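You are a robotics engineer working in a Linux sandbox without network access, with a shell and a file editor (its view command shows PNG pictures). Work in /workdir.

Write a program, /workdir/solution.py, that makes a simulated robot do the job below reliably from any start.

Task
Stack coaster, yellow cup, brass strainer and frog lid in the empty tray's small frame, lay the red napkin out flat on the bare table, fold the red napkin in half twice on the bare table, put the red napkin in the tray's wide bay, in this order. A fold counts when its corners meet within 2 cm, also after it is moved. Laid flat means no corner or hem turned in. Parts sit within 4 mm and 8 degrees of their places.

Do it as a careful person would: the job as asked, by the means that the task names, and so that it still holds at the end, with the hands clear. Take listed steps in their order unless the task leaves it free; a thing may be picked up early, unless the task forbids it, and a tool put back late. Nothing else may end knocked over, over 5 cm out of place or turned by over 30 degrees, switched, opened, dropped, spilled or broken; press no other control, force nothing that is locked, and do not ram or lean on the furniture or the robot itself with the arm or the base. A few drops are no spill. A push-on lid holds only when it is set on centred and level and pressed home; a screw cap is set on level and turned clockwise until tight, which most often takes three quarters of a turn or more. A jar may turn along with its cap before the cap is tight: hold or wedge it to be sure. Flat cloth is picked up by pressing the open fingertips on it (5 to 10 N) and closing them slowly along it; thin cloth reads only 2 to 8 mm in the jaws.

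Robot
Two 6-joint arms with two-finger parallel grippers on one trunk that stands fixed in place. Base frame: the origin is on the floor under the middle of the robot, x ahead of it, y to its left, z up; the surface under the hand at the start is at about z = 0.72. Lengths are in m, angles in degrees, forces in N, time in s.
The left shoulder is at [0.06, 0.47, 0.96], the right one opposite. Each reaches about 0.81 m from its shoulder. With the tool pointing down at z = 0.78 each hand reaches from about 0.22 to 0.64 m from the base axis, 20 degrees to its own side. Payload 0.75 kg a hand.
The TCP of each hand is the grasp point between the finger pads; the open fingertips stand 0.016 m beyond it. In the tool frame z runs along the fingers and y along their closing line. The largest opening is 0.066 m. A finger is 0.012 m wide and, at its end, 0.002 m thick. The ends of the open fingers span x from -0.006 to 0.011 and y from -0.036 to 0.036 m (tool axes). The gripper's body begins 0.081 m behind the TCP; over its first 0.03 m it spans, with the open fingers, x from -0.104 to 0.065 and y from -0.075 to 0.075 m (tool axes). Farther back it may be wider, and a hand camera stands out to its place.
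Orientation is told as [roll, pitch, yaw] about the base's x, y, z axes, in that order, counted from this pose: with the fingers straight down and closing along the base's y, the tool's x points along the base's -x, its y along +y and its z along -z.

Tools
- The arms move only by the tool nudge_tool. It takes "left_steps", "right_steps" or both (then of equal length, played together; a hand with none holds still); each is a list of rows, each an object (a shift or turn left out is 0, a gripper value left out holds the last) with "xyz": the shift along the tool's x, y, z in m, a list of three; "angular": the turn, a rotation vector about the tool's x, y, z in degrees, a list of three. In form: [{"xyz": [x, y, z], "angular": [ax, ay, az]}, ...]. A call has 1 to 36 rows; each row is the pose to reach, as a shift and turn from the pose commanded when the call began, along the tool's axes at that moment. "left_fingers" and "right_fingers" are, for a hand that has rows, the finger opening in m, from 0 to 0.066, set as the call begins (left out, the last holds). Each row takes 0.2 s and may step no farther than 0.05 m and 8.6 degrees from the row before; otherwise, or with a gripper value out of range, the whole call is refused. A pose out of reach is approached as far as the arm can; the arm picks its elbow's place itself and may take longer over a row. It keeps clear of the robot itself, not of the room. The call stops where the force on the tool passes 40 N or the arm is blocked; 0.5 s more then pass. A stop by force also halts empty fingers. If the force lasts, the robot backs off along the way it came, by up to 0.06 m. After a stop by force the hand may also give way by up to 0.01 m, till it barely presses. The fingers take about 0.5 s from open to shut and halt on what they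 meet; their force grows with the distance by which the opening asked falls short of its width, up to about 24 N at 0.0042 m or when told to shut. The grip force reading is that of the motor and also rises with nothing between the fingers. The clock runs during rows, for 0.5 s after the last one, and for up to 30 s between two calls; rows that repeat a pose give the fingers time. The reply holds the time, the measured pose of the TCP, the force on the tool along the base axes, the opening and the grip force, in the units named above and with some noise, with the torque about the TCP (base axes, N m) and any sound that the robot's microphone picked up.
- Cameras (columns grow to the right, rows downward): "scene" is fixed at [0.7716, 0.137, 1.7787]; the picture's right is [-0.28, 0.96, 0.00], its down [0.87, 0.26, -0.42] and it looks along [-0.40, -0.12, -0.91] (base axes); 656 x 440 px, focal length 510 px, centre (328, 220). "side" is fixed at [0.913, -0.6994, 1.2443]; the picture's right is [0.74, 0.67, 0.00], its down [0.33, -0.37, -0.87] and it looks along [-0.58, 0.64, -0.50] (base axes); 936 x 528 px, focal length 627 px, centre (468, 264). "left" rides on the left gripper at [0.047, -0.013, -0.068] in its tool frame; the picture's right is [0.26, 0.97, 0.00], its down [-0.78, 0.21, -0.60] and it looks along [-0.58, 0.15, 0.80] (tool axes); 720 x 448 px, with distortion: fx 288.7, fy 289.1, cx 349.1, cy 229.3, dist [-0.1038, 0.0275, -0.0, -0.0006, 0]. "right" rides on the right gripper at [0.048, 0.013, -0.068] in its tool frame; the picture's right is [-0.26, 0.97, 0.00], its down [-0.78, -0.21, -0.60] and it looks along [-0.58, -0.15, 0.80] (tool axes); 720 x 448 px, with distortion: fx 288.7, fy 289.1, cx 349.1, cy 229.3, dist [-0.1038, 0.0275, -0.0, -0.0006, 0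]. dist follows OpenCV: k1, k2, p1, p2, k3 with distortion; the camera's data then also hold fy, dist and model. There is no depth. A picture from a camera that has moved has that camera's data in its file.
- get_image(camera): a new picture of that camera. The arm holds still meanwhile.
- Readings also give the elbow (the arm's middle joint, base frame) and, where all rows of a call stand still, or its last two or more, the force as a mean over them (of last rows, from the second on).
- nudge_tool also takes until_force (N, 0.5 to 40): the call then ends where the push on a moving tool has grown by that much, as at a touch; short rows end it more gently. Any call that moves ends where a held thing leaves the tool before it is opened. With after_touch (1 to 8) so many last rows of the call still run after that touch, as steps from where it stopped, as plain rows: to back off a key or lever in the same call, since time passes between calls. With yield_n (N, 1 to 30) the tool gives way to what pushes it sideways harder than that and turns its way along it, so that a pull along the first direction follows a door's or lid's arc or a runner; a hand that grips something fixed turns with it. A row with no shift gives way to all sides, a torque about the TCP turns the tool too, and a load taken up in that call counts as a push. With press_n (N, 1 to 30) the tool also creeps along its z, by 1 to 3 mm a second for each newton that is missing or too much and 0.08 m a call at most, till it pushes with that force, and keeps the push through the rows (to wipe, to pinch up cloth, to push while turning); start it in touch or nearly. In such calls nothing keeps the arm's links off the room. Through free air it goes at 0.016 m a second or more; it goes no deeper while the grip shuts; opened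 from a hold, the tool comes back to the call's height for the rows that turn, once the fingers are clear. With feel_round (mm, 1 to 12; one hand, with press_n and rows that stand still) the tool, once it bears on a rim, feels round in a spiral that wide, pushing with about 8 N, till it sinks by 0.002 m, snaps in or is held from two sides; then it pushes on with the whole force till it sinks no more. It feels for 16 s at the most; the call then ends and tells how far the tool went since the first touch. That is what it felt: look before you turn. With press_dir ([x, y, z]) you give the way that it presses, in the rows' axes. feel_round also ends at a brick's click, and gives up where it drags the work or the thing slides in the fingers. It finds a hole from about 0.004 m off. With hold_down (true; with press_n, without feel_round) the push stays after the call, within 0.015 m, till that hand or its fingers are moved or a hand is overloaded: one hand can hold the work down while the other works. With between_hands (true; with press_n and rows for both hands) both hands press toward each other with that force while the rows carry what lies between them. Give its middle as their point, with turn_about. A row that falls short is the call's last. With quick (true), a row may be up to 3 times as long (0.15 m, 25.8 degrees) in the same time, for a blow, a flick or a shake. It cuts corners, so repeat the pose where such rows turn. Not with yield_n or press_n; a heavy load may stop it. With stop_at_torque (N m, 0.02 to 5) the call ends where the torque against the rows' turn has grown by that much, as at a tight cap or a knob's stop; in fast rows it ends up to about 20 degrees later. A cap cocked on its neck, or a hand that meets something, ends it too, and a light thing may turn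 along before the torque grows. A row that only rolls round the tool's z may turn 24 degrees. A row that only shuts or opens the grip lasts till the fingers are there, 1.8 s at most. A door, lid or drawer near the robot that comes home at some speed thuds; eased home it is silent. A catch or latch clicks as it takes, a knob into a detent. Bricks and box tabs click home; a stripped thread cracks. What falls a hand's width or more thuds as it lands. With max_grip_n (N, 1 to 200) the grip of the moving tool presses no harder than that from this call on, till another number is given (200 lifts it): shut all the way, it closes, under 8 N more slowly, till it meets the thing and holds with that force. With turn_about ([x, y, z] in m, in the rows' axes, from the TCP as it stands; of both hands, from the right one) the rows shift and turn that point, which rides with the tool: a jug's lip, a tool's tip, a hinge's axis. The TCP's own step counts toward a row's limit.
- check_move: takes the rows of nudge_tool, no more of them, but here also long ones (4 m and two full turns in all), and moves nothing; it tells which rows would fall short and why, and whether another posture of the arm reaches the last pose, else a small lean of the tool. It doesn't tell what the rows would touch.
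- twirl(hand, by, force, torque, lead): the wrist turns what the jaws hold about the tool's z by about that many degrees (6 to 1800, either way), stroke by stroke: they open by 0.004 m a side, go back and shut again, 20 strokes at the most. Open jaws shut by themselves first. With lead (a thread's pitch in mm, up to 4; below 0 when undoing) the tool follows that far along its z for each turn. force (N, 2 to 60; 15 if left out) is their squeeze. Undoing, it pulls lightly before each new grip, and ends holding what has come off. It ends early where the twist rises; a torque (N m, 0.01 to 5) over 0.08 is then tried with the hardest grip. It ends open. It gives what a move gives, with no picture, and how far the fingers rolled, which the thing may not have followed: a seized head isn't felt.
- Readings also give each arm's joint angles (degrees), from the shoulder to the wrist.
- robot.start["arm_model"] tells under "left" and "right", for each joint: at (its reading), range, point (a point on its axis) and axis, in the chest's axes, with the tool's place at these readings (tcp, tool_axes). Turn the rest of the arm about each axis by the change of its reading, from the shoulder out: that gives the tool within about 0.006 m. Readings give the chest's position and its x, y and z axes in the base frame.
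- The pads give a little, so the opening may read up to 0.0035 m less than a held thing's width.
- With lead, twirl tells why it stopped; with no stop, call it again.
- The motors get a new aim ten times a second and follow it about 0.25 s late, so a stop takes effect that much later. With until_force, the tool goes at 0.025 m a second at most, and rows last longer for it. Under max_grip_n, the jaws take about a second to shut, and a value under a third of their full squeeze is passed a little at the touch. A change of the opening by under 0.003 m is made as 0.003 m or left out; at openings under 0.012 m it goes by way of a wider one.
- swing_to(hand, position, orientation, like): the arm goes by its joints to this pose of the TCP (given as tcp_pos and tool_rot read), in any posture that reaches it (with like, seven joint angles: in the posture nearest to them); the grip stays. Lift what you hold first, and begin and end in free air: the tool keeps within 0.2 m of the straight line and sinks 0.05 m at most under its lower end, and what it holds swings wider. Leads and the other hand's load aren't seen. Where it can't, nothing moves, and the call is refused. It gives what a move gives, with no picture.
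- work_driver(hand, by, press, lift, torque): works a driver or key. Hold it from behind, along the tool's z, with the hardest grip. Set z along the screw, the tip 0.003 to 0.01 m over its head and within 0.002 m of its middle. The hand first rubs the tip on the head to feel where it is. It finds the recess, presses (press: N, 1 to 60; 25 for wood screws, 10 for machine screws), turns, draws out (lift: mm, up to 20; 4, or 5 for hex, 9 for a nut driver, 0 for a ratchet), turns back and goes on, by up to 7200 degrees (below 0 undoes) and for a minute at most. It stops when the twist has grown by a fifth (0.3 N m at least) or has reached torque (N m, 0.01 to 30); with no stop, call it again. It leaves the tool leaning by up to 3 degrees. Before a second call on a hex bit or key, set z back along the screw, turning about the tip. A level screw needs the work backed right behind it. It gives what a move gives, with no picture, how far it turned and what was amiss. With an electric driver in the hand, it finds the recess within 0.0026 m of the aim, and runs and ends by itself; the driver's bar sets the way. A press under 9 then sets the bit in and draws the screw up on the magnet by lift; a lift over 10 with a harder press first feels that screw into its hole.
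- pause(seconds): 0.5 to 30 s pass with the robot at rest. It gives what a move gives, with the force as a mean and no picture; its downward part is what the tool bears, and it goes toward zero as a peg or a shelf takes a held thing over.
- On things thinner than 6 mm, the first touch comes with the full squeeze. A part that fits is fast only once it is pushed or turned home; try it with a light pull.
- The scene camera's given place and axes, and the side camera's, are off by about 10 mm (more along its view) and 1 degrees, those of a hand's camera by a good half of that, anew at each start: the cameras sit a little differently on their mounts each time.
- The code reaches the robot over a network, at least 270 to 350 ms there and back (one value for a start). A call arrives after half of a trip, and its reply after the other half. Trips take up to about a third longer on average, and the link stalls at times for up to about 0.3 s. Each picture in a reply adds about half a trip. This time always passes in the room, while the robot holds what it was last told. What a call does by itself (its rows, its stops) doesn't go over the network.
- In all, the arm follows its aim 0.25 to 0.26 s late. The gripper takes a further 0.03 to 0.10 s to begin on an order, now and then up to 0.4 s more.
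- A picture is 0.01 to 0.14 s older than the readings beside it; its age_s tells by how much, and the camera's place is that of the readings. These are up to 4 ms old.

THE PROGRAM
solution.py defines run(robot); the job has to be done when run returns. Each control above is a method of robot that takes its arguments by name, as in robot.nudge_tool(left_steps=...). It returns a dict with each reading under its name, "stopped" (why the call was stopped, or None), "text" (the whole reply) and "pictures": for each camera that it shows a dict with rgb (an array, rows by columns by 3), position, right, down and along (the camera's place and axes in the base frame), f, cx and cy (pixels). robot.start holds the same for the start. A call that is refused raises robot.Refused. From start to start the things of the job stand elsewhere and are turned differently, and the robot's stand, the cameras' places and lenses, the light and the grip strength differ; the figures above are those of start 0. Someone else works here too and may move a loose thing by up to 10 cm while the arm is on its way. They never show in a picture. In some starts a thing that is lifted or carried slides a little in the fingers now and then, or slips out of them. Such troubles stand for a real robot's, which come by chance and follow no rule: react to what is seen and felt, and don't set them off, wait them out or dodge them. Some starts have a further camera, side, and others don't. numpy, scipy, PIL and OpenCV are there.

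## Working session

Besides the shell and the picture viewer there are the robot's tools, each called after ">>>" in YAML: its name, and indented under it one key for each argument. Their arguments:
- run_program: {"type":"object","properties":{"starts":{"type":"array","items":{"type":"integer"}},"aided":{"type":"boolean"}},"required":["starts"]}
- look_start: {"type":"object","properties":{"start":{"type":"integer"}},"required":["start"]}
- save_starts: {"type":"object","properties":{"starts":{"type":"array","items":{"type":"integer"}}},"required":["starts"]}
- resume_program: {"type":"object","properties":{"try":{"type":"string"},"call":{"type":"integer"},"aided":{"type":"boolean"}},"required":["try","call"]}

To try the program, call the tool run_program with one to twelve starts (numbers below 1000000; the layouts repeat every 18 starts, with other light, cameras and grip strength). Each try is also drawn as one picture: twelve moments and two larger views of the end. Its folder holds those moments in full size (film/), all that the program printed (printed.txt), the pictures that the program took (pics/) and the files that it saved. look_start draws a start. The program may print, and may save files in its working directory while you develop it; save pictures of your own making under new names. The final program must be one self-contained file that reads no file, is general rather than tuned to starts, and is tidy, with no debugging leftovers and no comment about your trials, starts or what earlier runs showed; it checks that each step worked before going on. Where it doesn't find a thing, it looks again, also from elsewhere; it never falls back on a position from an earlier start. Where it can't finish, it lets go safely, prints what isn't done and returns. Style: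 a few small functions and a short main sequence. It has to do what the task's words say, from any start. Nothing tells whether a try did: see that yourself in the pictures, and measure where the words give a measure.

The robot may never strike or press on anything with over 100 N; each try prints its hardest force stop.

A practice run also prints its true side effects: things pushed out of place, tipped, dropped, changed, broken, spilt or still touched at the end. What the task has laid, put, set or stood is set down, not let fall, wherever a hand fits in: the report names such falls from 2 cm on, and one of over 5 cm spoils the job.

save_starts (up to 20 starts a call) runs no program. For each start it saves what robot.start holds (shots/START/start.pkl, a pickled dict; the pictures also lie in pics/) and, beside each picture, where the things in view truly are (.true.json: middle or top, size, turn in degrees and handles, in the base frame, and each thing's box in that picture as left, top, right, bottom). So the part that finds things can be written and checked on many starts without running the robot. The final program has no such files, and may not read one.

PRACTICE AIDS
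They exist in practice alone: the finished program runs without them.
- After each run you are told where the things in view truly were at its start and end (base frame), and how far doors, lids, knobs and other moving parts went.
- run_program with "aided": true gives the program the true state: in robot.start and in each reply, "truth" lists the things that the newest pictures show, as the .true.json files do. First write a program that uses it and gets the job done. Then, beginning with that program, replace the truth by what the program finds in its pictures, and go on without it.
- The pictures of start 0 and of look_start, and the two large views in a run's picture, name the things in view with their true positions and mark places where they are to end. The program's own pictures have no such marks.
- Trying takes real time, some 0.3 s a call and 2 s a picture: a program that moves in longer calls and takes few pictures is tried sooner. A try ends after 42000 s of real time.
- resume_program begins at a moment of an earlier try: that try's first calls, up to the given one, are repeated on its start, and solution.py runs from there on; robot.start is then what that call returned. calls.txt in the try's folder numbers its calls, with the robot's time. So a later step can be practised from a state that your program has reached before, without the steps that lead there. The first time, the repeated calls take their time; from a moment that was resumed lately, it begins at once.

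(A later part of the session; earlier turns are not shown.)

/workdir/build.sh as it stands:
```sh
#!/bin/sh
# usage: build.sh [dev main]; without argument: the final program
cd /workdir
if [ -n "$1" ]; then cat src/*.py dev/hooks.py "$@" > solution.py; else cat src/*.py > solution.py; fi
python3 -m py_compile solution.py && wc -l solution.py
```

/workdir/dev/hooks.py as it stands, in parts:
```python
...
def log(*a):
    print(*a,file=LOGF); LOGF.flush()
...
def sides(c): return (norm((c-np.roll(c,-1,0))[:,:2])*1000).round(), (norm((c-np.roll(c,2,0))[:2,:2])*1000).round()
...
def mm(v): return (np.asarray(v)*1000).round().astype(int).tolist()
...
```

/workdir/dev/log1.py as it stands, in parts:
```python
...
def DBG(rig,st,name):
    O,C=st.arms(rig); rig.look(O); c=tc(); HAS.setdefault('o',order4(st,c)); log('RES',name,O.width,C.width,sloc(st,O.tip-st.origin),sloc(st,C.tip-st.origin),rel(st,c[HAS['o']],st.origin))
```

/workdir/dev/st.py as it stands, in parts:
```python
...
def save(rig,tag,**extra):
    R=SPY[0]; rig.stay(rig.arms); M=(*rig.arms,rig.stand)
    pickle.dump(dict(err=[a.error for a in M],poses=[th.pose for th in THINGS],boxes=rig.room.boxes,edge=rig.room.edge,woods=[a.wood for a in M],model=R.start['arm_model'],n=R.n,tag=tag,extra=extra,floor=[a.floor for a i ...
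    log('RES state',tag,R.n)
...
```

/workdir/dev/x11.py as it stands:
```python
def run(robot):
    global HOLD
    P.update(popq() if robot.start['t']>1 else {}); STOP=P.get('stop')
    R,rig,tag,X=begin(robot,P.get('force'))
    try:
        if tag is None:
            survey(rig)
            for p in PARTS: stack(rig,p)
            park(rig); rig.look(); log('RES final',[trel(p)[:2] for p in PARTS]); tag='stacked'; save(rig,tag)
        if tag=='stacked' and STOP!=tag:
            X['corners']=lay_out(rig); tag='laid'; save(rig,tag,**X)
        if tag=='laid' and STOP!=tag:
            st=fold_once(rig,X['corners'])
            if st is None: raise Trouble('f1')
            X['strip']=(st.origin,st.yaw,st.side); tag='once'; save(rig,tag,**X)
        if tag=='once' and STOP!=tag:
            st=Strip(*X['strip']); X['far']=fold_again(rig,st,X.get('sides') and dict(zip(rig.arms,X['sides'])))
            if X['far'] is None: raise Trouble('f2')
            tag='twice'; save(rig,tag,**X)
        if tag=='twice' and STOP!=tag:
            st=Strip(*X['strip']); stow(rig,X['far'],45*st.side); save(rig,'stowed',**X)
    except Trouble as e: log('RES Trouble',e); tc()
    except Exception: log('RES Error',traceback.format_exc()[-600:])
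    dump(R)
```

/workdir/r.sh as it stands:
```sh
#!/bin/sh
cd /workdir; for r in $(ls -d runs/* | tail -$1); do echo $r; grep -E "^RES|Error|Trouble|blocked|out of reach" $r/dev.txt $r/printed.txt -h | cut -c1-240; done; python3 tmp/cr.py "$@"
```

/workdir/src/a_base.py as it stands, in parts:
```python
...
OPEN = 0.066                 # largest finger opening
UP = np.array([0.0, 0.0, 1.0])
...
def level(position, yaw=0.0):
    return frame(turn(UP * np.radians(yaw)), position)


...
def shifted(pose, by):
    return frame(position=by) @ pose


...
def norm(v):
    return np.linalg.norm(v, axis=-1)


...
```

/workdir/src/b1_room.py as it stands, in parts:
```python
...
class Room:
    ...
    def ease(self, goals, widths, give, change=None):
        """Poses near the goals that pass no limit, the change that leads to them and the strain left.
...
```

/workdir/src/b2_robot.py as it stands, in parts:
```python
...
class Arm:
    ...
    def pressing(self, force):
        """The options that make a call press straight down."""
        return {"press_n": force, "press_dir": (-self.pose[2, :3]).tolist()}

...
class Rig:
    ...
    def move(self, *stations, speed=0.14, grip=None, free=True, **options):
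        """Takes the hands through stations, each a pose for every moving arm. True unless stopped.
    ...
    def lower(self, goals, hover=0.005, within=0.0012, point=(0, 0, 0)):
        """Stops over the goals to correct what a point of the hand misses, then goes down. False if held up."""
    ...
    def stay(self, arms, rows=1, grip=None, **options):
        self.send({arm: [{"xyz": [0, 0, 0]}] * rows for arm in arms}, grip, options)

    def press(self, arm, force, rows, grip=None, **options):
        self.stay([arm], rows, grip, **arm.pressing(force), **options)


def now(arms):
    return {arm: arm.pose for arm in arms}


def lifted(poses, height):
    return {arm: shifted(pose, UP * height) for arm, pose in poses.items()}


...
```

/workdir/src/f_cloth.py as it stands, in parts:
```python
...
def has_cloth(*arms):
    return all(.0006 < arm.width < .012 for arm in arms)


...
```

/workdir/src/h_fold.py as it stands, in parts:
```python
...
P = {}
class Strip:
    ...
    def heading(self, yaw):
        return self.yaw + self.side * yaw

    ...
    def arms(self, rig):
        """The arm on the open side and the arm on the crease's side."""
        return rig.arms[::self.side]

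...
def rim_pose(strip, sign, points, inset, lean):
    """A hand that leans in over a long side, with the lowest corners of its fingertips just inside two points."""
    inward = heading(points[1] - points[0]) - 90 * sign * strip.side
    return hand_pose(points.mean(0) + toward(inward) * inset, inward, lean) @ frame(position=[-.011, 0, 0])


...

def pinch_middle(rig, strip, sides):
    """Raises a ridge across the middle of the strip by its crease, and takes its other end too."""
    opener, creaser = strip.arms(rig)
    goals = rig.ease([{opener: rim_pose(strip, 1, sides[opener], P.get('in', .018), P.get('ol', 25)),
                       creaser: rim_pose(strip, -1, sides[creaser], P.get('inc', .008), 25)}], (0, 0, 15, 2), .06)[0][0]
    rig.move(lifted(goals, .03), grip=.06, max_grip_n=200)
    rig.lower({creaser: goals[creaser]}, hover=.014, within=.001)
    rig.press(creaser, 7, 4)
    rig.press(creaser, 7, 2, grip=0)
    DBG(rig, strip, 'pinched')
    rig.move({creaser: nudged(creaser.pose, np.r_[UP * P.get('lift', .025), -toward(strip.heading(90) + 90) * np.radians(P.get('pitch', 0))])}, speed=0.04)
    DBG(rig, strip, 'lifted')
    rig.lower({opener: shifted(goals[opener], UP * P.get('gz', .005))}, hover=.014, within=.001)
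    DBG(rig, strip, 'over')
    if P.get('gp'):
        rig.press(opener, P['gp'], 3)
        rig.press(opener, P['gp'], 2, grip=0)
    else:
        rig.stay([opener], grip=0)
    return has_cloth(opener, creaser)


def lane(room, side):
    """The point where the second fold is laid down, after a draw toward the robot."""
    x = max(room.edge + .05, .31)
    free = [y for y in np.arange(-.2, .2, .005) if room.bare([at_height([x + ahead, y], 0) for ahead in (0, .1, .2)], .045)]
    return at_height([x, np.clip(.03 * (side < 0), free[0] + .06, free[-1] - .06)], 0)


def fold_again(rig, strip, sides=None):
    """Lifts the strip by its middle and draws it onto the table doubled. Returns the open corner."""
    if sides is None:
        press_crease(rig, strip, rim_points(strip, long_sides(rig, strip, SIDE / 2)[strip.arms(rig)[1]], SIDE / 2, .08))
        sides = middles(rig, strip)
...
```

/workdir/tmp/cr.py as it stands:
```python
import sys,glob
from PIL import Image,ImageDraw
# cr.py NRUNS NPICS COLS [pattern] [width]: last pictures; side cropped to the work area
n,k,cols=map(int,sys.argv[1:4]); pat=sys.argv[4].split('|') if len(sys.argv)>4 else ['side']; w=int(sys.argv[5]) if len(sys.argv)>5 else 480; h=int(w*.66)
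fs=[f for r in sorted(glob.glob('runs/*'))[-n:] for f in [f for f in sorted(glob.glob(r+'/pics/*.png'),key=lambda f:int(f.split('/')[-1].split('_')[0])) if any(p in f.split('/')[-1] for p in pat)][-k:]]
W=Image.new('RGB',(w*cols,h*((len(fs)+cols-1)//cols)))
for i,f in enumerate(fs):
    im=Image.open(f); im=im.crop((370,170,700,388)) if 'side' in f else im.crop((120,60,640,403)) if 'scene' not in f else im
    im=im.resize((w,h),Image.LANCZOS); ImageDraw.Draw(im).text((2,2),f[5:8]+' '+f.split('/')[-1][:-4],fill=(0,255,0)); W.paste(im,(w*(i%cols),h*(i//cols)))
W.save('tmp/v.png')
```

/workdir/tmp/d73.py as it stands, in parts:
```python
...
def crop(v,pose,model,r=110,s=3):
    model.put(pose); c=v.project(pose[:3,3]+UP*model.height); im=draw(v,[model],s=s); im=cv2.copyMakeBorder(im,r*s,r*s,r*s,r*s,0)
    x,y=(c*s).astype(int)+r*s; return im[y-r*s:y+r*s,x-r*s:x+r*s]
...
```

View /workdir/tmp/v.png

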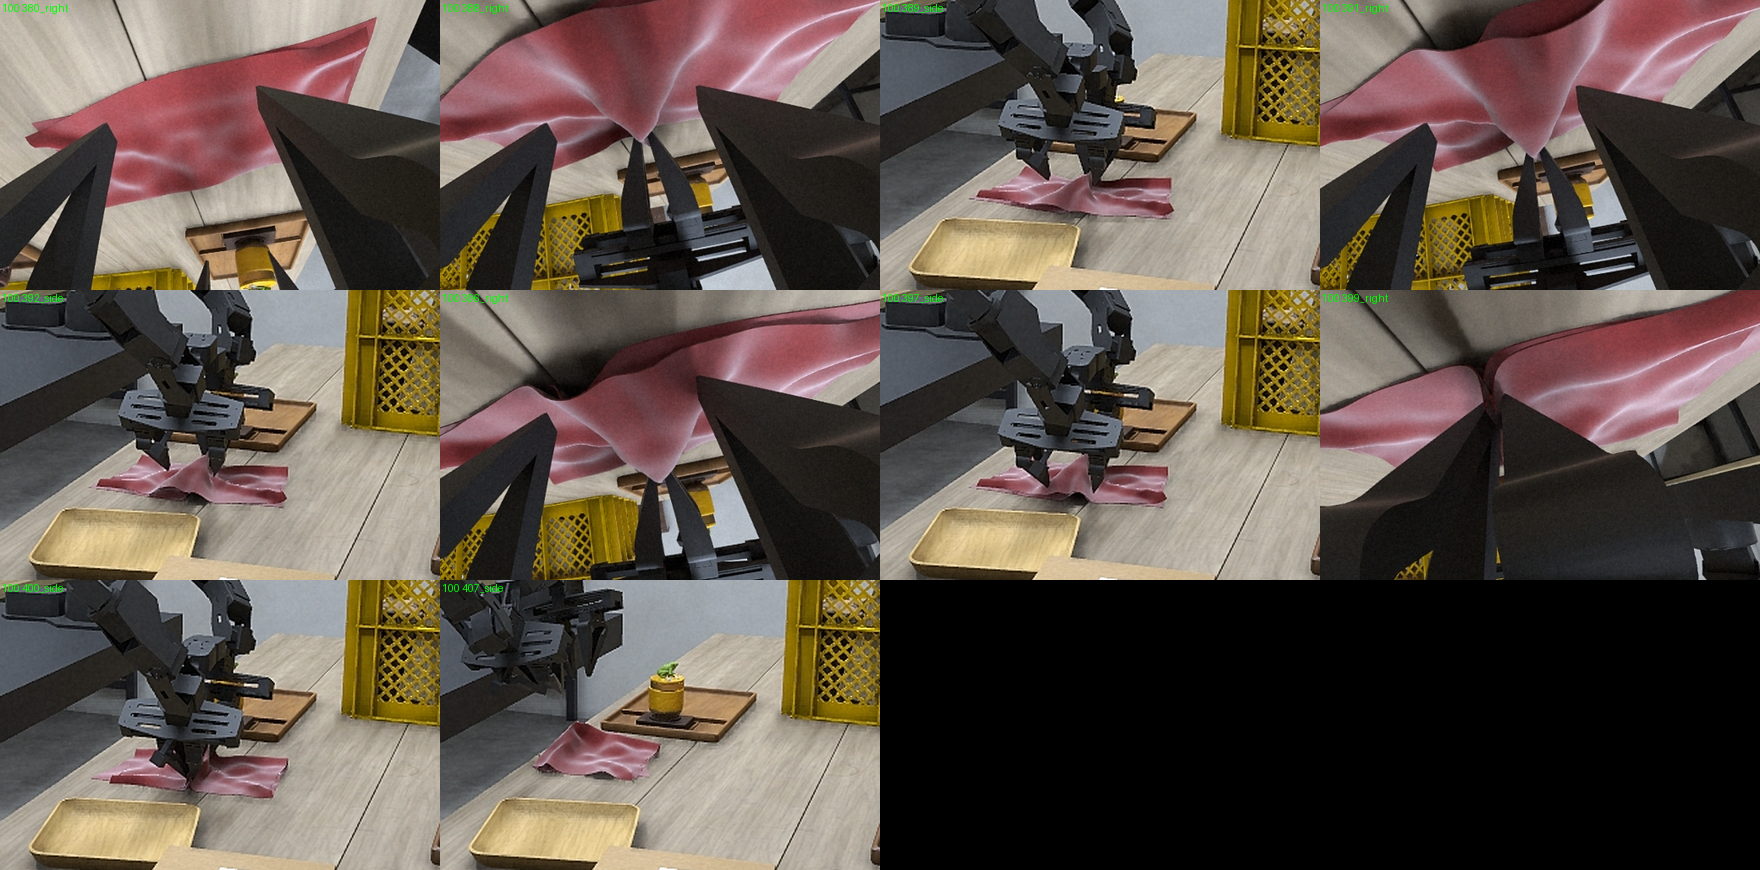

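```bash
cd /workdir
python3 - <<'E'
s=open('src/h_fold.py').read()
a=s.index('def pinch_middle'); b=s.index('def lane')
s=s[:a]+'''def pinch_middle(rig, strip, sides):
    """Raises a ridge across the middle of the strip and takes both layers of it at either end.

    Fingertips draw up only the layer that they touch. So one hand draws the top layer back, and
    the other raises the bottom layer's rim before it reaches in over both.
    """
    opener, creaser = strip.arms(rig)
    goals = rig.ease([{opener: rim_pose(strip, 1, sides[opener], P.get('in', .003), P.get('ol', 35)),
                       creaser: rim_pose(strip, -1, sides[creaser], P.get('inc', .008), 25)}], (0, 0, 15, 2), .06)[0][0]
    inner = {creaser: shifted(goals[creaser], strip.across * P.get('from', .04) + UP * .003)}
    rig.move(lifted({**goals, **inner}, .03), grip=.06, max_grip_n=200)
    rig.lower(inner, hover=.014, within=.002)
    rig.press(creaser, 4, 3)
    rig.move({creaser: shifted(creaser.pose, -strip.across * P.get('drag', .012))}, speed=0.02, **creaser.pressing(4))
    DBG(rig, strip, 'drawn')
    rig.lower({opener: goals[opener]}, hover=.014, within=.001)
    rig.press(opener, 7, 4)
    if P.get('from', .04) > .01:
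        rig.move(lifted(now([creaser]), .02), lifted({creaser: goals[creaser]}, .02), speed=0.06)
        rig.lower({creaser: goals[creaser]}, hover=.014, within=.001)
    rig.press(creaser, 7, 4)
    DBG(rig, strip, 'landed')
    for arm, width in ((creaser, .03), (opener, .014), (creaser, 0)):
        rig.press(arm, 7, 2, grip=width)
    DBG(rig, strip, 'seeded')
    over = shifted(opener.pose, UP * .007)
    rig.move({opener: over}, grip=.022, speed=0.03)
    rig.move({opener: shifted(over, -strip.across * .018)}, speed=0.03)
    rig.stay([opener], grip=0)
    return has_cloth(opener, creaser)


'''+s[b:]
open('src/h_fold.py','w').write(s)
E
printf "dict(stop='twice')\n{'stop':'twice','from':.006}\n" > dev/q.txt; ./build.sh dev/st.py dev/log1.py dev/x11.py
```

```text
1741 solution.py
```

>>> resume_program:
  try: "runs/100_start1"
  call: 332
  aided: true

```text
start 1: the program ran to its end; ended at 636 s after 34 calls; force stops 0; side effects: guest napkin is still touched; picture: runs/101_start1/film.png
truly, at the start (base frame, m): wooden coaster middle [0.575, 0.3, 0.728], turned -81.0 degrees; yellow guest cup middle [0.564, 0.192, 0.745], turned -87.0 degrees; brass strainer middle [0.48, 0.098, 0.736], turned -136.0 degrees; frog lid middle [0.374, 0.106, 0.737], turned -177.0 degrees; red napkin middle [0.407, -0.265, 0.738], its own corners [[0.317, -0.209, 0.749], [0.343, -0.345, 0.748], [0.499, -0.321, 0.725], [0.462, -0.175, 0.73]], 31% lying open; bare table top [0.493, 0.04, 0.72], turned -90.0 degrees; tray's wide bay top [0.385, 0.364, 0.726], turned -90.0 degrees; bamboo dish middle [0.41, -0.265, 0.731], turned -77.0 degrees; guest tray middle [0.385, 0.32, 0.728], turned -90.0 degrees; spare wooden slat middle [0.692, 0.385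, 0.886], turned -90.0 degrees; white tea cup middle [0.702, 0.458, 0.872], turned 145.0 degrees
truly, at the end (base frame, m): wooden coaster middle [0.384, 0.22, 0.734], turned -90.0 degrees; yellow guest cup middle [0.385, 0.22, 0.765], turned -167.0 degrees; brass strainer middle [0.386, 0.221, 0.784], turned -131.0 degrees; frog lid middle [0.386, 0.222, 0.811], turned -155.0 degrees; red napkin middle [0.421, 0.002, 0.725], its own corners [[0.286, -0.065, 0.721], [0.295, -0.059, 0.722], [0.549, -0.031, 0.73], [0.552, -0.037, 0.721]], 42% lying open; bare table top [0.493, 0.04, 0.72], turned -90.0 degrees; tray's wide bay top [0.385, 0.36, 0.726], turned -90.0 degrees; bamboo dish middle [0.41, -0.265, 0.731], turned -77.0 degrees; guest tray middle [0.385, 0.316, 0.728], turned -90.0 degrees; moss-glazed tasting cup middle [0.799, -0.031, 0.754], turned 150.0 degrees; wooden tea tray middle [0.815, 0.015, 0.73], turned -91.0 degrees; white-rimmed tasting cup middle [0.795, 0.153, 0.754], turned -160.0 degrees; black tasting cup middle [0.824, -0.13, 0.756], turned 125.0 degrees; pitted tasting cup middle [0.827, 0.057, 0.756], turned 175.0 degrees; tea serving jug middle [0.813, -0.269, 0.764], turned -130.0 degrees
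truly, parts that move: tea scale tare button slides from 0 (shut) to 2 (open) mm: -0 at the start, -0 to -0 on the way, -0 at the end
```

>>> resume_program:
  try: "runs/100_start1"
  call: 332
  aided: true

```text
start 1: the program ran to its end; ended at 648 s after 34 calls; force stops 0; side effects: none; picture: runs/102_start1/film.png
truly, at the start (base frame, m): wooden coaster middle [0.575, 0.3, 0.728], turned -81.0 degrees; yellow guest cup middle [0.564, 0.192, 0.745], turned -87.0 degrees; brass strainer middle [0.48, 0.098, 0.736], turned -136.0 degrees; frog lid middle [0.374, 0.106, 0.737], turned -177.0 degrees; red napkin middle [0.407, -0.265, 0.738], its own corners [[0.317, -0.209, 0.749], [0.343, -0.345, 0.748], [0.499, -0.321, 0.725], [0.462, -0.175, 0.73]], 31% lying open; bare table top [0.493, 0.04, 0.72], turned -90.0 degrees; tray's wide bay top [0.385, 0.364, 0.726], turned -90.0 degrees; bamboo dish middle [0.41, -0.265, 0.731], turned -77.0 degrees; guest tray middle [0.385, 0.32, 0.728], turned -90.0 degrees; spare wooden slat middle [0.692, 0.385, 0.886], turned -90.0 degrees; white tea cup middle [0.702, 0.458, 0.872], turned 145.0 degrees
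truly, at the end (base frame, m): wooden coaster middle [0.384, 0.22, 0.734], turned -90.0 degrees; yellow guest cup middle [0.385, 0.22, 0.765], turned -167.0 degrees; brass strainer middle [0.386, 0.221, 0.784], turned -131.0 degrees; frog lid middle [0.386, 0.222, 0.811], turned -155.0 degrees; red napkin middle [0.358, 0.044, 0.727], its own corners [[0.464, 0.027, 0.721], [0.392, -0.048, 0.736], [0.442, 0.009, 0.722], [0.452, 0.052, 0.729]], 31% lying open; bare table top [0.493, 0.04, 0.72], turned -90.0 degrees; tray's wide bay top [0.385, 0.36, 0.726], turned -90.0 degrees; guest tray middle [0.385, 0.316, 0.728], turned -90.0 degrees; bamboo dish middle [0.41, -0.265, 0.731], turned -77.0 degrees
```

```bash
cd /workdir && ./r.sh 2 4 4 'right' 440
```

```text
runs/101_start1
RES Q dict(stop='twice')
RES drawn 0.0603 0.06 [143, -7, 39] [134, -74, 5] [[4, -1, 2], [-4, 4, 1], [270, -6, 1], [276, -10, 11]]
RES landed 0.0603 0.0603 [144, -13, 15] [143, -109, 5] [[6, -8, 2], [0, -4, 1], [274, -19, 1], [281, -23, 10]]
RES seeded 0.0142 0.0026 [143, -12, 7] [144, -106, 5] [[10, -30, 2], [0, -25, 1], [267, -36, 1], [265, -42, 10]]
RES middle False 0.0 0.0026 [3, -34, 18] [2, 28, 3] [[-135, 2, -18], [-144, 8, -19], [123, -4, -19], [121, -10, -10]]
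RES F2 none
RES Trouble f2
runs/102_start1
RES Q {'stop':'twice','from':.006}
RES drawn 0.0603 0.0603 [143, -9, 40] [140, -114, 5] [[3, -3, 2], [-4, 2, 1], [270, -8, 1], [275, -12, 11]]
RES landed 0.0603 0.0603 [144, -12, 3] [142, -113, 5] [[4, -3, 2], [-3, 2, 1], [270, -9, 1], [277, -12, 10]]
RES seeded 0.0125 0.0035 [146, -15, 4] [144, -112, 5] [[29, -7, 2], [19, -6, 1], [267, -33, 1], [270, -39, 10]]
RES middle True 0.0017 0.0035 [5, -35, 9] [2, 22, 3] [[-111, 26, -10], [-131, 23, -10], [122, 0, -10], [123, -5, -1]]
RES F2 116 [[-45, 58, 16], [27, -17, 1], [15, -42, 9], [5, 1, 2]] [16, -55, 7]
RES state twice 366
```

View /workdir/tmp/v.png

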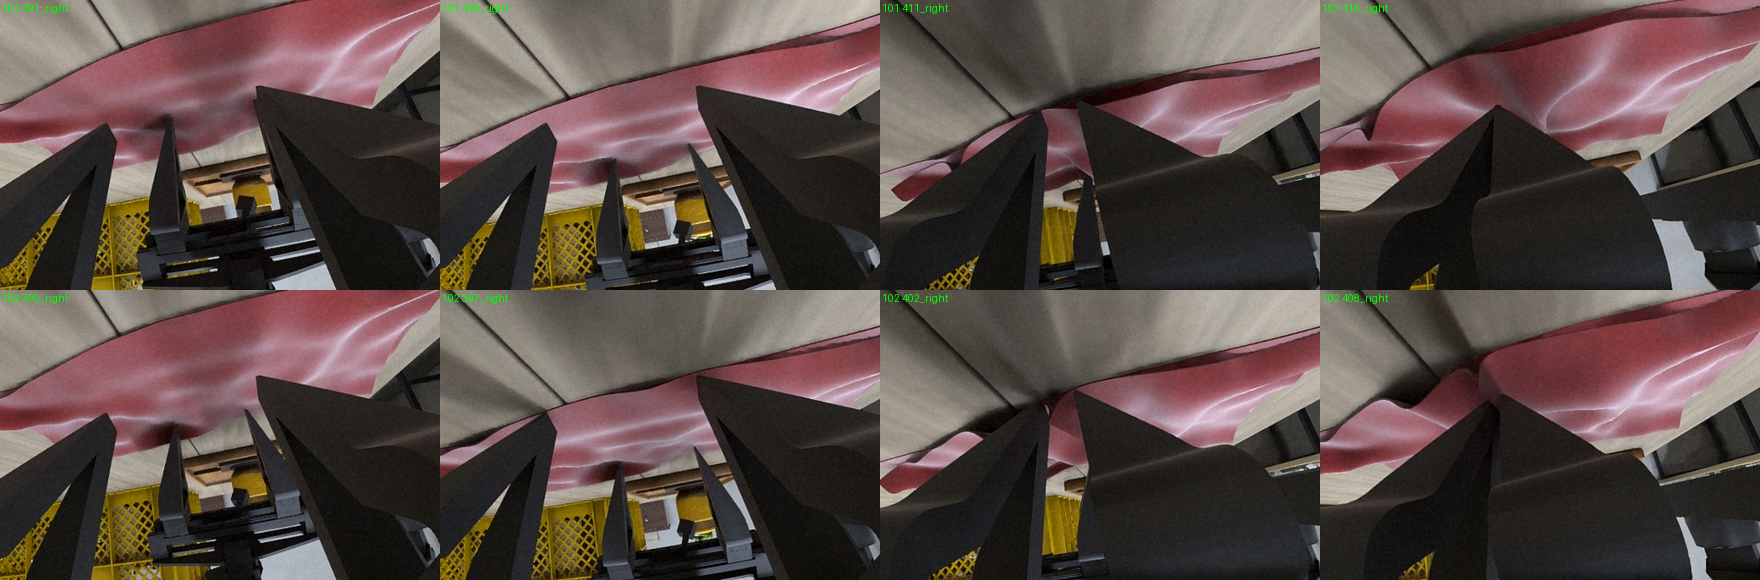

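```bash
cd /workdir
python3 - <<'E'
s=open('src/h_fold.py').read()
a=s.index('def pinch_middle'); b=s.index('def lane')
s=s[:a]+'''def pinch_middle(rig, strip, sides):
    """Raises a ridge across the middle of the strip and takes both layers of it at either end.

    Fingertips on the open edge draw up only the top layer. The bottom layer follows the pinch on
    the crease into that pleat, and a second grip takes it too.
    """
    opener, creaser = strip.arms(rig)
    goals = rig.ease([{opener: rim_pose(strip, 1, sides[opener], P.get('in', .009), 30),
                       creaser: rim_pose(strip, -1, sides[creaser], P.get('inc', .008), 25)}], (0, 0, 15, 2), .06)[0][0]
    rig.move(lifted(goals, .03), grip=.06, max_grip_n=200)
    rig.lower(goals, hover=.014, within=.001)
    for arm in goals:
        rig.press(arm, 7, 4)
    for arm, width in ((creaser, .03), (opener, P.get('seed', .014)), (creaser, 0)):
        rig.press(arm, 7, 2, grip=width)
    DBG(rig, strip, 'seeded')
    raised = {opener: shifted(opener.pose, UP * .008), creaser: shifted(creaser.pose, UP * P.get('lift', .035) + strip.across * P.get('slack', .008))}
    rig.move({opener: raised[opener]}, grip=P.get('gw', .035), speed=0.03)
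    rig.move(raised, speed=0.04)
    rig.move(raised, speed=0.04)
    DBG(rig, strip, 'lifted')
    rig.move({opener: shifted(raised[opener], -strip.across * P.get('gin', .008))}, speed=0.03)
    rig.stay([opener], grip=0)
    return has_cloth(opener, creaser)


'''+s[b:]
open('src/h_fold.py','w').write(s)
E
printf "dict(stop='twice')\ndict(stop='twice',seed=.035,lift=.055,gw=.05,slack=.015)\n" > dev/q.txt; ./build.sh dev/st.py dev/log1.py dev/x11.py
```

```text
1735 solution.py
```

>>> resume_program:
  try: "runs/100_start1"
  call: 332
  aided: true

```text
start 1: the program ran to its end; ended at 646 s after 32 calls; force stops 0; side effects: none; picture: runs/103_start1/film.png
truly, at the start (base frame, m): wooden coaster middle [0.575, 0.3, 0.728], turned -81.0 degrees; yellow guest cup middle [0.564, 0.192, 0.745], turned -87.0 degrees; brass strainer middle [0.48, 0.098, 0.736], turned -136.0 degrees; frog lid middle [0.374, 0.106, 0.737], turned -177.0 degrees; red napkin middle [0.407, -0.265, 0.738], its own corners [[0.317, -0.209, 0.749], [0.343, -0.345, 0.748], [0.499, -0.321, 0.725], [0.462, -0.175, 0.73]], 31% lying open; bare table top [0.493, 0.04, 0.72], turned -90.0 degrees; tray's wide bay top [0.385, 0.364, 0.726], turned -90.0 degrees; bamboo dish middle [0.41, -0.265, 0.731], turned -77.0 degrees; guest tray middle [0.385, 0.32, 0.728], turned -90.0 degrees; spare wooden slat middle [0.692, 0.385, 0.886], turned -90.0 degrees; white tea cup middle [0.702, 0.458, 0.872], turned 145.0 degrees
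truly, at the end (base frame, m): wooden coaster middle [0.384, 0.22, 0.734], turned -90.0 degrees; yellow guest cup middle [0.385, 0.22, 0.765], turned -167.0 degrees; brass strainer middle [0.386, 0.221, 0.784], turned -131.0 degrees; frog lid middle [0.386, 0.222, 0.811], turned -155.0 degrees; red napkin middle [0.342, 0.02, 0.731], its own corners [[0.437, -0.026, 0.721], [0.353, 0.011, 0.721], [0.417, -0.043, 0.721], [0.41, -0.026, 0.722]], 26% lying open; bare table top [0.493, 0.04, 0.72], turned -90.0 degrees; tray's wide bay top [0.385, 0.36, 0.726], turned -90.0 degrees; guest tray middle [0.385, 0.316, 0.728], turned -90.0 degrees; bamboo dish middle [0.41, -0.265, 0.731], turned -77.0 degrees
```

>>> resume_program:
  try: "runs/100_start1"
  call: 332
  aided: true

```text
start 1: the program ran to its end; ended at 642 s after 32 calls; force stops 0; side effects: none; picture: runs/104_start1/film.png
truly, at the start (base frame, m): wooden coaster middle [0.575, 0.3, 0.728], turned -81.0 degrees; yellow guest cup middle [0.564, 0.192, 0.745], turned -87.0 degrees; brass strainer middle [0.48, 0.098, 0.736], turned -136.0 degrees; frog lid middle [0.374, 0.106, 0.737], turned -177.0 degrees; red napkin middle [0.407, -0.265, 0.738], its own corners [[0.317, -0.209, 0.749], [0.343, -0.345, 0.748], [0.499, -0.321, 0.725], [0.462, -0.175, 0.73]], 31% lying open; bare table top [0.493, 0.04, 0.72], turned -90.0 degrees; tray's wide bay top [0.385, 0.364, 0.726], turned -90.0 degrees; bamboo dish middle [0.41, -0.265, 0.731], turned -77.0 degrees; guest tray middle [0.385, 0.32, 0.728], turned -90.0 degrees; spare wooden slat middle [0.692, 0.385, 0.886], turned -90.0 degrees; white tea cup middle [0.702, 0.458, 0.872], turned 145.0 degrees
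truly, at the end (base frame, m): wooden coaster middle [0.384, 0.22, 0.734], turned -90.0 degrees; yellow guest cup middle [0.385, 0.22, 0.765], turned -167.0 degrees; brass strainer middle [0.386, 0.221, 0.784], turned -131.0 degrees; frog lid middle [0.386, 0.222, 0.811], turned -155.0 degrees; red napkin middle [0.349, 0.026, 0.731], its own corners [[0.423, -0.001, 0.729], [0.379, -0.03, 0.721], [0.411, -0.048, 0.721], [0.436, -0.012, 0.723]], 28% lying open; bare table top [0.493, 0.04, 0.72], turned -90.0 degrees; tray's wide bay top [0.385, 0.36, 0.726], turned -90.0 degrees; guest tray middle [0.385, 0.316, 0.728], turned -90.0 degrees; bamboo dish middle [0.41, -0.265, 0.731], turned -77.0 degrees
```

```bash
cd /workdir && ./r.sh 2 6 4 'right|side' 440
```

```text
runs/103_start1
RES Q dict(stop='twice')
RES seeded 0.0136 0.0043 [149, -21, 3] [145, -108, 5] [[33, 2, 2], [25, 10, 1], [254, -8, 1], [260, -10, 7]]
RES lifted 0.0345 0.0038 [147, -20, 10] [143, -100, 39] [[20, -11, 2], [10, -5, 1], [260, -23, 1], [264, -27, 8]]
RES middle True 0.0026 0.0038 [14, -30, 15] [3, 34, 39] [[-109, 28, -15], [-132, 28, -16], [89, 13, -16], [93, 21, -14]]
RES F2 91 [[-51, -32, 1], [33, 5, 1], [6, 5, 2], [13, 22, 1]] [-17, -24, 1]
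RES state twice 364
runs/104_start1
RES Q dict(stop='twice',seed=.035,lift=.055,gw=.05,slack=.015)
RES seeded 0.0342 0.0029 [148, -21, 3] [145, -108, 5] [[20, -10, 2], [13, -3, 1], [264, -17, 1], [268, -22, 9]]
RES lifted 0.0502 0.0029 [145, -19, 10] [146, -93, 59] [[16, -37, 2], [7, -32, 1], [260, -35, 1], [263, -40, 10]]
RES middle True 0.0061 0.0029 [9, -33, 15] [5, 42, 59] [[-112, 8, -15], [-132, 4, -16], [91, 8, -16], [90, 10, -9]]
RES STRAIN 6.0 ['hd-107 t41>-67', 'hd87 t26>59']
RES F2 59 [[-33, 7, 1], [11, -22, 9], [24, -11, 3], [-1, 25, 1]] [-9, -22, 3]
RES state twice 364
```

View /workdir/tmp/v.png

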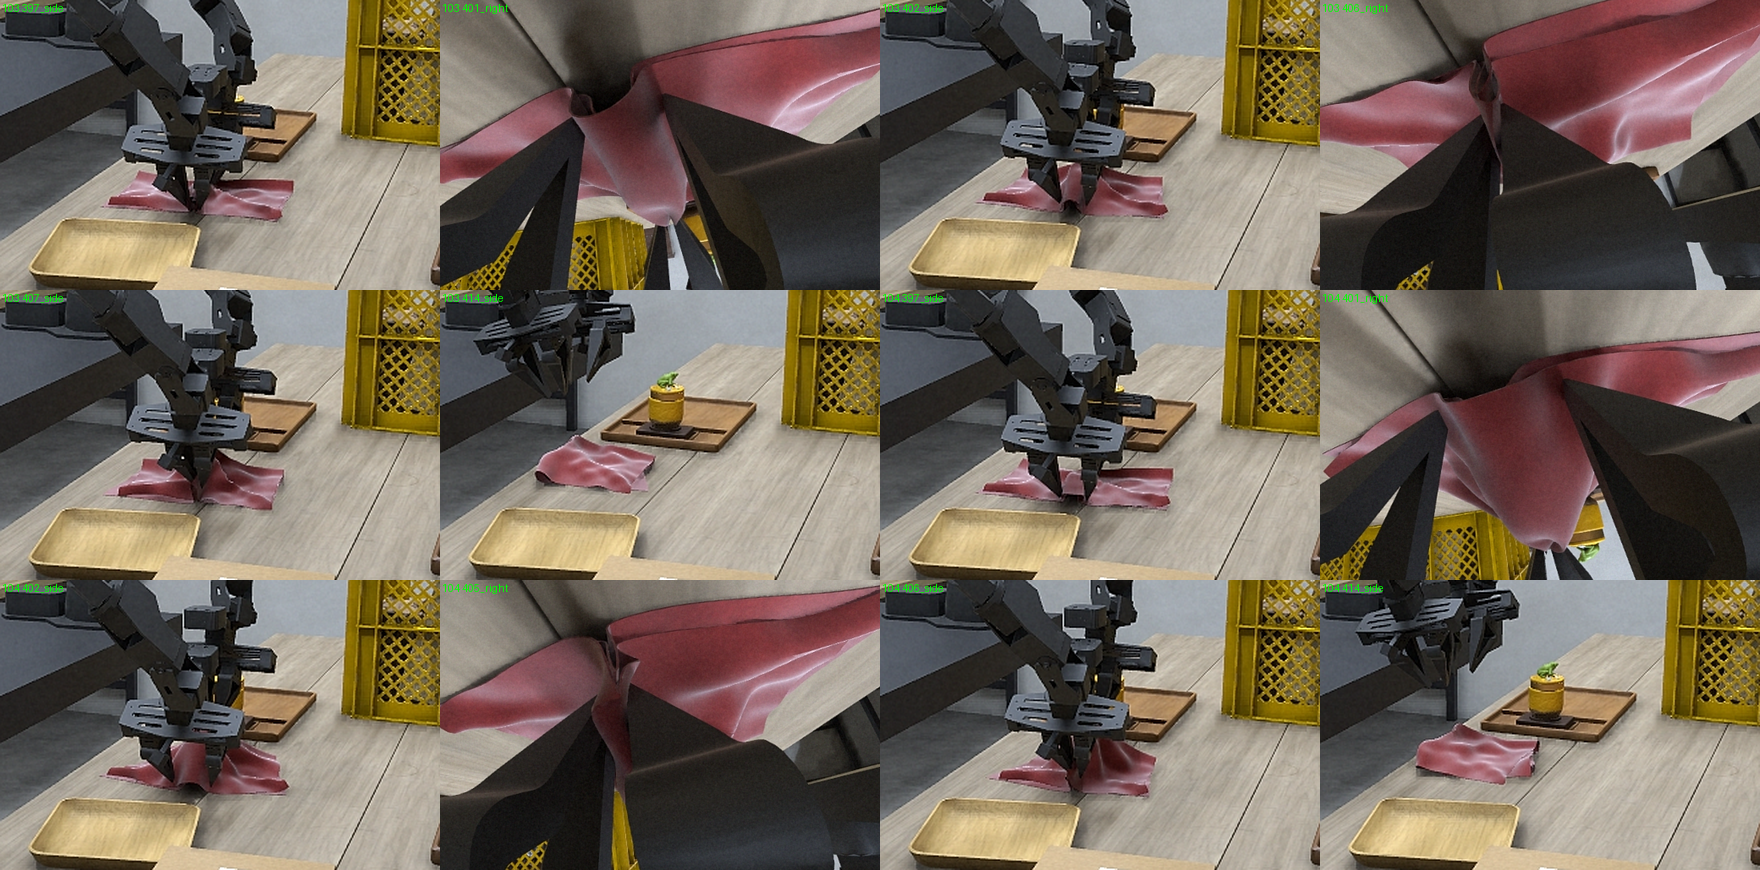

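```bash
cd /workdir && ls runs/103_start1/pics | tail -9 | tr '\n' ' '; python3 - <<'E'
from PIL import Image
import glob
W=Image.new('RGB',(1600,900))
for j,r in enumerate(('103','104')):
    a=Image.open(f'runs/{r}_start1/pics/396_right.png').crop((200,90,500,260)).resize((800,450),Image.LANCZOS)
    b=Image.open(f'runs/{r}_start1/pics/397_side.png').crop((440,270,600,360)).resize((800,450),Image.LANCZOS)
    g=lambda im:im.point(lambda v:int(255*(v/255)**.6))
    W.paste(g(a),(0,450*j)); W.paste(g(b),(800,450*j))
W.save('tmp/v.png')
E
grep -v "^   " runs/103_start1/dev.txt | sed -n 3,18p | cut -c1-250
```

```text
402_side.png 406_right.json 406_right.png 407_side.json 407_side.png 414_side.json 414_side.png 416_scene.json 416_scene.png #333 t=592.6 rt=2 5 {'max_grip_n': 200, 'right_fingers': 0.06, 'left_fingers': 0.06} l:[0.4279, 0.0411, 0.7821][-1.6, -27.4, -86.8] F[-3.5, 2.7, 2.9] w0.06 r:[0.4267, -0.0744, 0.7762][-0.6, -29.7, 97.2] F[1.2, 1.0, 3.6] w0.0603  
#334 t=594.0 rt=3 3 {} l:[0.4226, 0.0469, 0.7592][-2.4, -26.6, -86.7] F[2.0, -1.5, 2.5] w0.06 r:[0.4211, -0.0746, 0.7561][0.4, -29.7, 97.1] F[-2.7, -1.8, 4.0] w0.0603  
#335 t=595.1 rt=4 1 {} l:[0.4257, 0.0447, 0.7587][-2.0, -27.0, -86.5] F[-5.6, 5.7, 3.6] w0.06 r:[0.4258, -0.071, 0.7581][-0.7, -30.1, 97.6] F[-6.7, -4.4, 3.3] w0.0603  
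#336 t=596.1 rt=5 1 {} l:[0.4247, 0.0451, 0.7575][-2.2, -26.7, -86.5] F[0.2, 0.9, 2.3] w0.06 r:[0.4215, -0.0745, 0.7531][0.1, -29.6, 97.2] F[7.5, 5.4, -4.7] w0.0603  
#337 t=597.1 rt=6 1 {} r:[0.4226, -0.0734, 0.7541][-0.3, -29.7, 97.4] F[-4.2, -3.6, 1.6] w0.0603  
#338 t=598.6 rt=9 3 {} l:[0.4241, 0.0443, 0.7465][-2.0, -27.1, -86.8] F[-3.8, 4.6, 4.2] w0.06 r:[0.4248, -0.0718, 0.7485][-0.5, -29.8, 97.4] F[-5.4, -4.3, 3.4] w0.0603  
#339 t=600.2 rt=13 4 {'press_n': 7, 'press_dir': [0.5089722689262125, 0.004441573709545114, 0.8607714574072993]} r:[0.4265, -0.0703, 0.7393][-0.9, -30.3, 97.7] F[-6.0, -4.5, 8.0] w0.06  ['left_mean force: [-4.78, 4.77, 4.15]', 'right_mean force: [-5.
#340 t=601.9 rt=20 4 {'press_n': 7, 'press_dir': [0.4350762653631477, -0.0016174727460216303, 0.900392151842502]} l:[0.4265, 0.0413, 0.7435][-1.4, -27.7, -87.1] F[-6.0, 6.3, 10.3] w0.06  ['left_mean force: [-5.88, 5.98, 7.32]', 'right_mean force: [-5
#341 t=603.9 rt=28 2 {'press_n': 7, 'press_dir': [0.4443864584234163, -0.011037596240280686, 0.8957671835020129], 'left_fingers': 0.03} l:[0.4287, 0.0404, 0.7436][-1.3, -28.0, -87.1] F[-4.4, 5.9, 11.3] w0.0284  ['left_mean force: [-4.76, 5.59, 10.66]
#342 t=606.6 rt=37 2 {'press_n': 7, 'press_dir': [0.5161703873665741, 0.01151470699155506, 0.8564085139282182], 'right_fingers': 0.014} r:[0.4303, -0.0688, 0.739][-1.4, -30.6, 97.3] F[-4.2, -4.0, 10.2] w0.0136  ['left_mean force: [-1.5, 2.38, 9.36]',
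#343 t=612.7 rt=59 2 {'press_n': 7, 'press_dir': [0.4537075137590076, -0.017521170458191012, 0.8909783951052875], 'left_fingers': 0.0} l:[0.4292, 0.038, 0.7438][-0.9, -28.5, -87.3] F[0.6, 0.7, 10.0] w0.0043  ['left_mean force: [0.39, 0.48, 10.43]', '
#344 pic {'camera': 'right'}
#345 pic {'camera': 'side'}
RES seeded 0.0136 0.0043 [149, -21, 3] [145, -108, 5] [[33, 2, 2], [25, 10, 1], [254, -8, 1], [260, -10, 7]]
#346 t=614.9 rt=70 2 {'right_fingers': 0.035} r:[0.428, -0.0723, 0.7393][-0.8, -30.0, 97.0] F[4.6, 4.4, -2.0] w0.0345  
#347 t=616.8 rt=76 5 {} l:[0.4245, 0.0381, 0.7613][-2.6, -26.7, -86.5] F[0.6, -0.7, -5.8] w0.0041 r:[0.4279, -0.068, 0.7422][-0.9, -30.1, 97.2] F[3.2, 1.8, -5.9] w0.0345  
```

View /workdir/tmp/v.png

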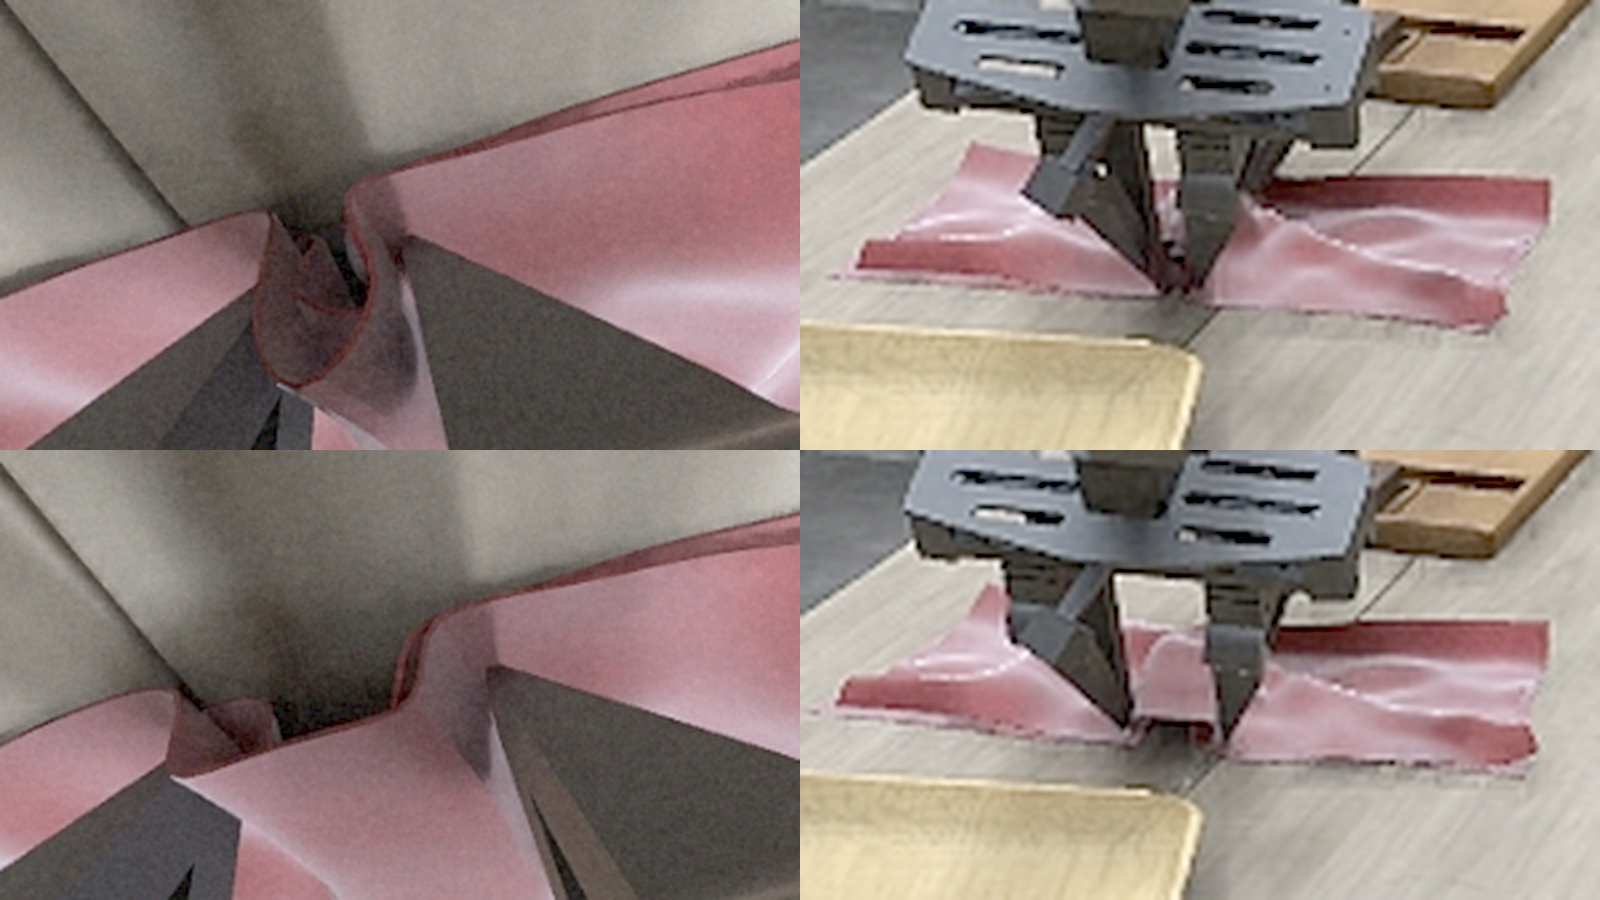

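```bash
cd /workdir
python3 - <<'E'
s=open('src/h_fold.py').read()
a=s.index('def pinch_middle'); b=s.index('def lane')
s=s[:a]+'''def land(rig, arm, goal, width):
    """Presses the open fingertips on the cloth, again and again until they are centred on the goal."""
    aim = goal
    for attempt in range(4):
        rig.move(lifted({arm: aim}, .03), grip=width, max_grip_n=200)
        rig.move({arm: aim}, speed=0.04, free=False)
        rig.press(arm, 7, 3)
        miss = (arm.tip - goal[:3, 3]) * [1, 1, 0]
        log('RES  land', arm.side[0], mm(miss @ level([0, 0, 0], heading(goal[:3, 1]))[:3, :3]))
        if abs(miss @ goal[:3, 1]) < .0012 and norm(miss) < .003:
            break
        aim = shifted(aim, -miss)


def pinch_middle(rig, strip, sides):
    """Pinches both layers at either end of the strip's middle line. Only a wide pinch draws up the lower one."""
    opener, creaser = strip.arms(rig)
    goals = rig.ease([{opener: rim_pose(strip, 1, sides[opener], P.get('in', .012), 27),
                       creaser: rim_pose(strip, -1, sides[creaser], P.get('inc', .008), 27)}], (0, 0, 15, 2), OPEN)[0][0]
    rig.move(lifted(goals, .03), grip=P.get('w', .064), max_grip_n=200)
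    for arm in goals:
        land(rig, arm, goals[arm], P.get('w', .064))
    if P.get('both'):
        rig.stay(rig.arms, 2, grip=0, **opener.pressing(7))
    else:
        for arm, width in ((creaser, .03), (opener, 0), (creaser, 0)):
            rig.press(arm, 7, 2, grip=width)
    return has_cloth(opener, creaser)


'''+s[b:]
open('src/h_fold.py','w').write(s)
E
printf "dict(stop='twice')\ndict(stop='twice',both=1)\n" > dev/q.txt; ./build.sh dev/st.py dev/log1.py dev/x11.py
```

```text
1739 solution.py
```

>>> resume_program:
  try: "runs/100_start1"
  call: 332
  aided: true

```text
start 1: the program ran to its end; ended at 643 s after 26 calls; force stops 0; side effects: none; picture: runs/105_start1/film.png
truly, at the start (base frame, m): wooden coaster middle [0.575, 0.3, 0.728], turned -81.0 degrees; yellow guest cup middle [0.564, 0.192, 0.745], turned -87.0 degrees; brass strainer middle [0.48, 0.098, 0.736], turned -136.0 degrees; frog lid middle [0.374, 0.106, 0.737], turned -177.0 degrees; red napkin middle [0.407, -0.265, 0.738], its own corners [[0.317, -0.209, 0.749], [0.343, -0.345, 0.748], [0.499, -0.321, 0.725], [0.462, -0.175, 0.73]], 31% lying open; bare table top [0.493, 0.04, 0.72], turned -90.0 degrees; tray's wide bay top [0.385, 0.364, 0.726], turned -90.0 degrees; bamboo dish middle [0.41, -0.265, 0.731], turned -77.0 degrees; guest tray middle [0.385, 0.32, 0.728], turned -90.0 degrees; spare wooden slat middle [0.692, 0.385, 0.886], turned -90.0 degrees; white tea cup middle [0.702, 0.458, 0.872], turned 145.0 degrees
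truly, at the end (base frame, m): wooden coaster middle [0.384, 0.22, 0.734], turned -90.0 degrees; yellow guest cup middle [0.385, 0.22, 0.765], turned -167.0 degrees; brass strainer middle [0.386, 0.221, 0.784], turned -131.0 degrees; frog lid middle [0.386, 0.222, 0.811], turned -155.0 degrees; red napkin middle [0.342, 0.023, 0.729], its own corners [[0.429, -0.02, 0.721], [0.341, -0.063, 0.734], [0.41, -0.045, 0.726], [0.413, -0.043, 0.721]], 26% lying open; bare table top [0.493, 0.04, 0.72], turned -90.0 degrees; tray's wide bay top [0.385, 0.36, 0.726], turned -90.0 degrees; guest tray middle [0.385, 0.316, 0.728], turned -90.0 degrees; bamboo dish middle [0.41, -0.265, 0.731], turned -77.0 degrees
```

>>> resume_program:
  try: "runs/100_start1"
  call: 332
  aided: true

```text
start 1: the program ran to its end; ended at 633 s after 24 calls; force stops 0; side effects: none; picture: runs/106_start1/film.png
truly, at the start (base frame, m): wooden coaster middle [0.575, 0.3, 0.728], turned -81.0 degrees; yellow guest cup middle [0.564, 0.192, 0.745], turned -87.0 degrees; brass strainer middle [0.48, 0.098, 0.736], turned -136.0 degrees; frog lid middle [0.374, 0.106, 0.737], turned -177.0 degrees; red napkin middle [0.407, -0.265, 0.738], its own corners [[0.317, -0.209, 0.749], [0.343, -0.345, 0.748], [0.499, -0.321, 0.725], [0.462, -0.175, 0.73]], 31% lying open; bare table top [0.493, 0.04, 0.72], turned -90.0 degrees; tray's wide bay top [0.385, 0.364, 0.726], turned -90.0 degrees; bamboo dish middle [0.41, -0.265, 0.731], turned -77.0 degrees; guest tray middle [0.385, 0.32, 0.728], turned -90.0 degrees; spare wooden slat middle [0.692, 0.385, 0.886], turned -90.0 degrees; white tea cup middle [0.702, 0.458, 0.872], turned 145.0 degrees
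truly, at the end (base frame, m): wooden coaster middle [0.384, 0.22, 0.734], turned -90.0 degrees; yellow guest cup middle [0.385, 0.22, 0.765], turned -167.0 degrees; brass strainer middle [0.386, 0.221, 0.784], turned -131.0 degrees; frog lid middle [0.386, 0.222, 0.811], turned -155.0 degrees; red napkin middle [0.348, 0.025, 0.727], its own corners [[0.439, -0.028, 0.721], [0.395, -0.046, 0.729], [0.412, -0.038, 0.728], [0.413, -0.038, 0.721]], 26% lying open; bare table top [0.493, 0.04, 0.72], turned -90.0 degrees; tray's wide bay top [0.385, 0.36, 0.726], turned -90.0 degrees; guest tray middle [0.385, 0.316, 0.728], turned -90.0 degrees; bamboo dish middle [0.41, -0.265, 0.731], turned -77.0 degrees
```

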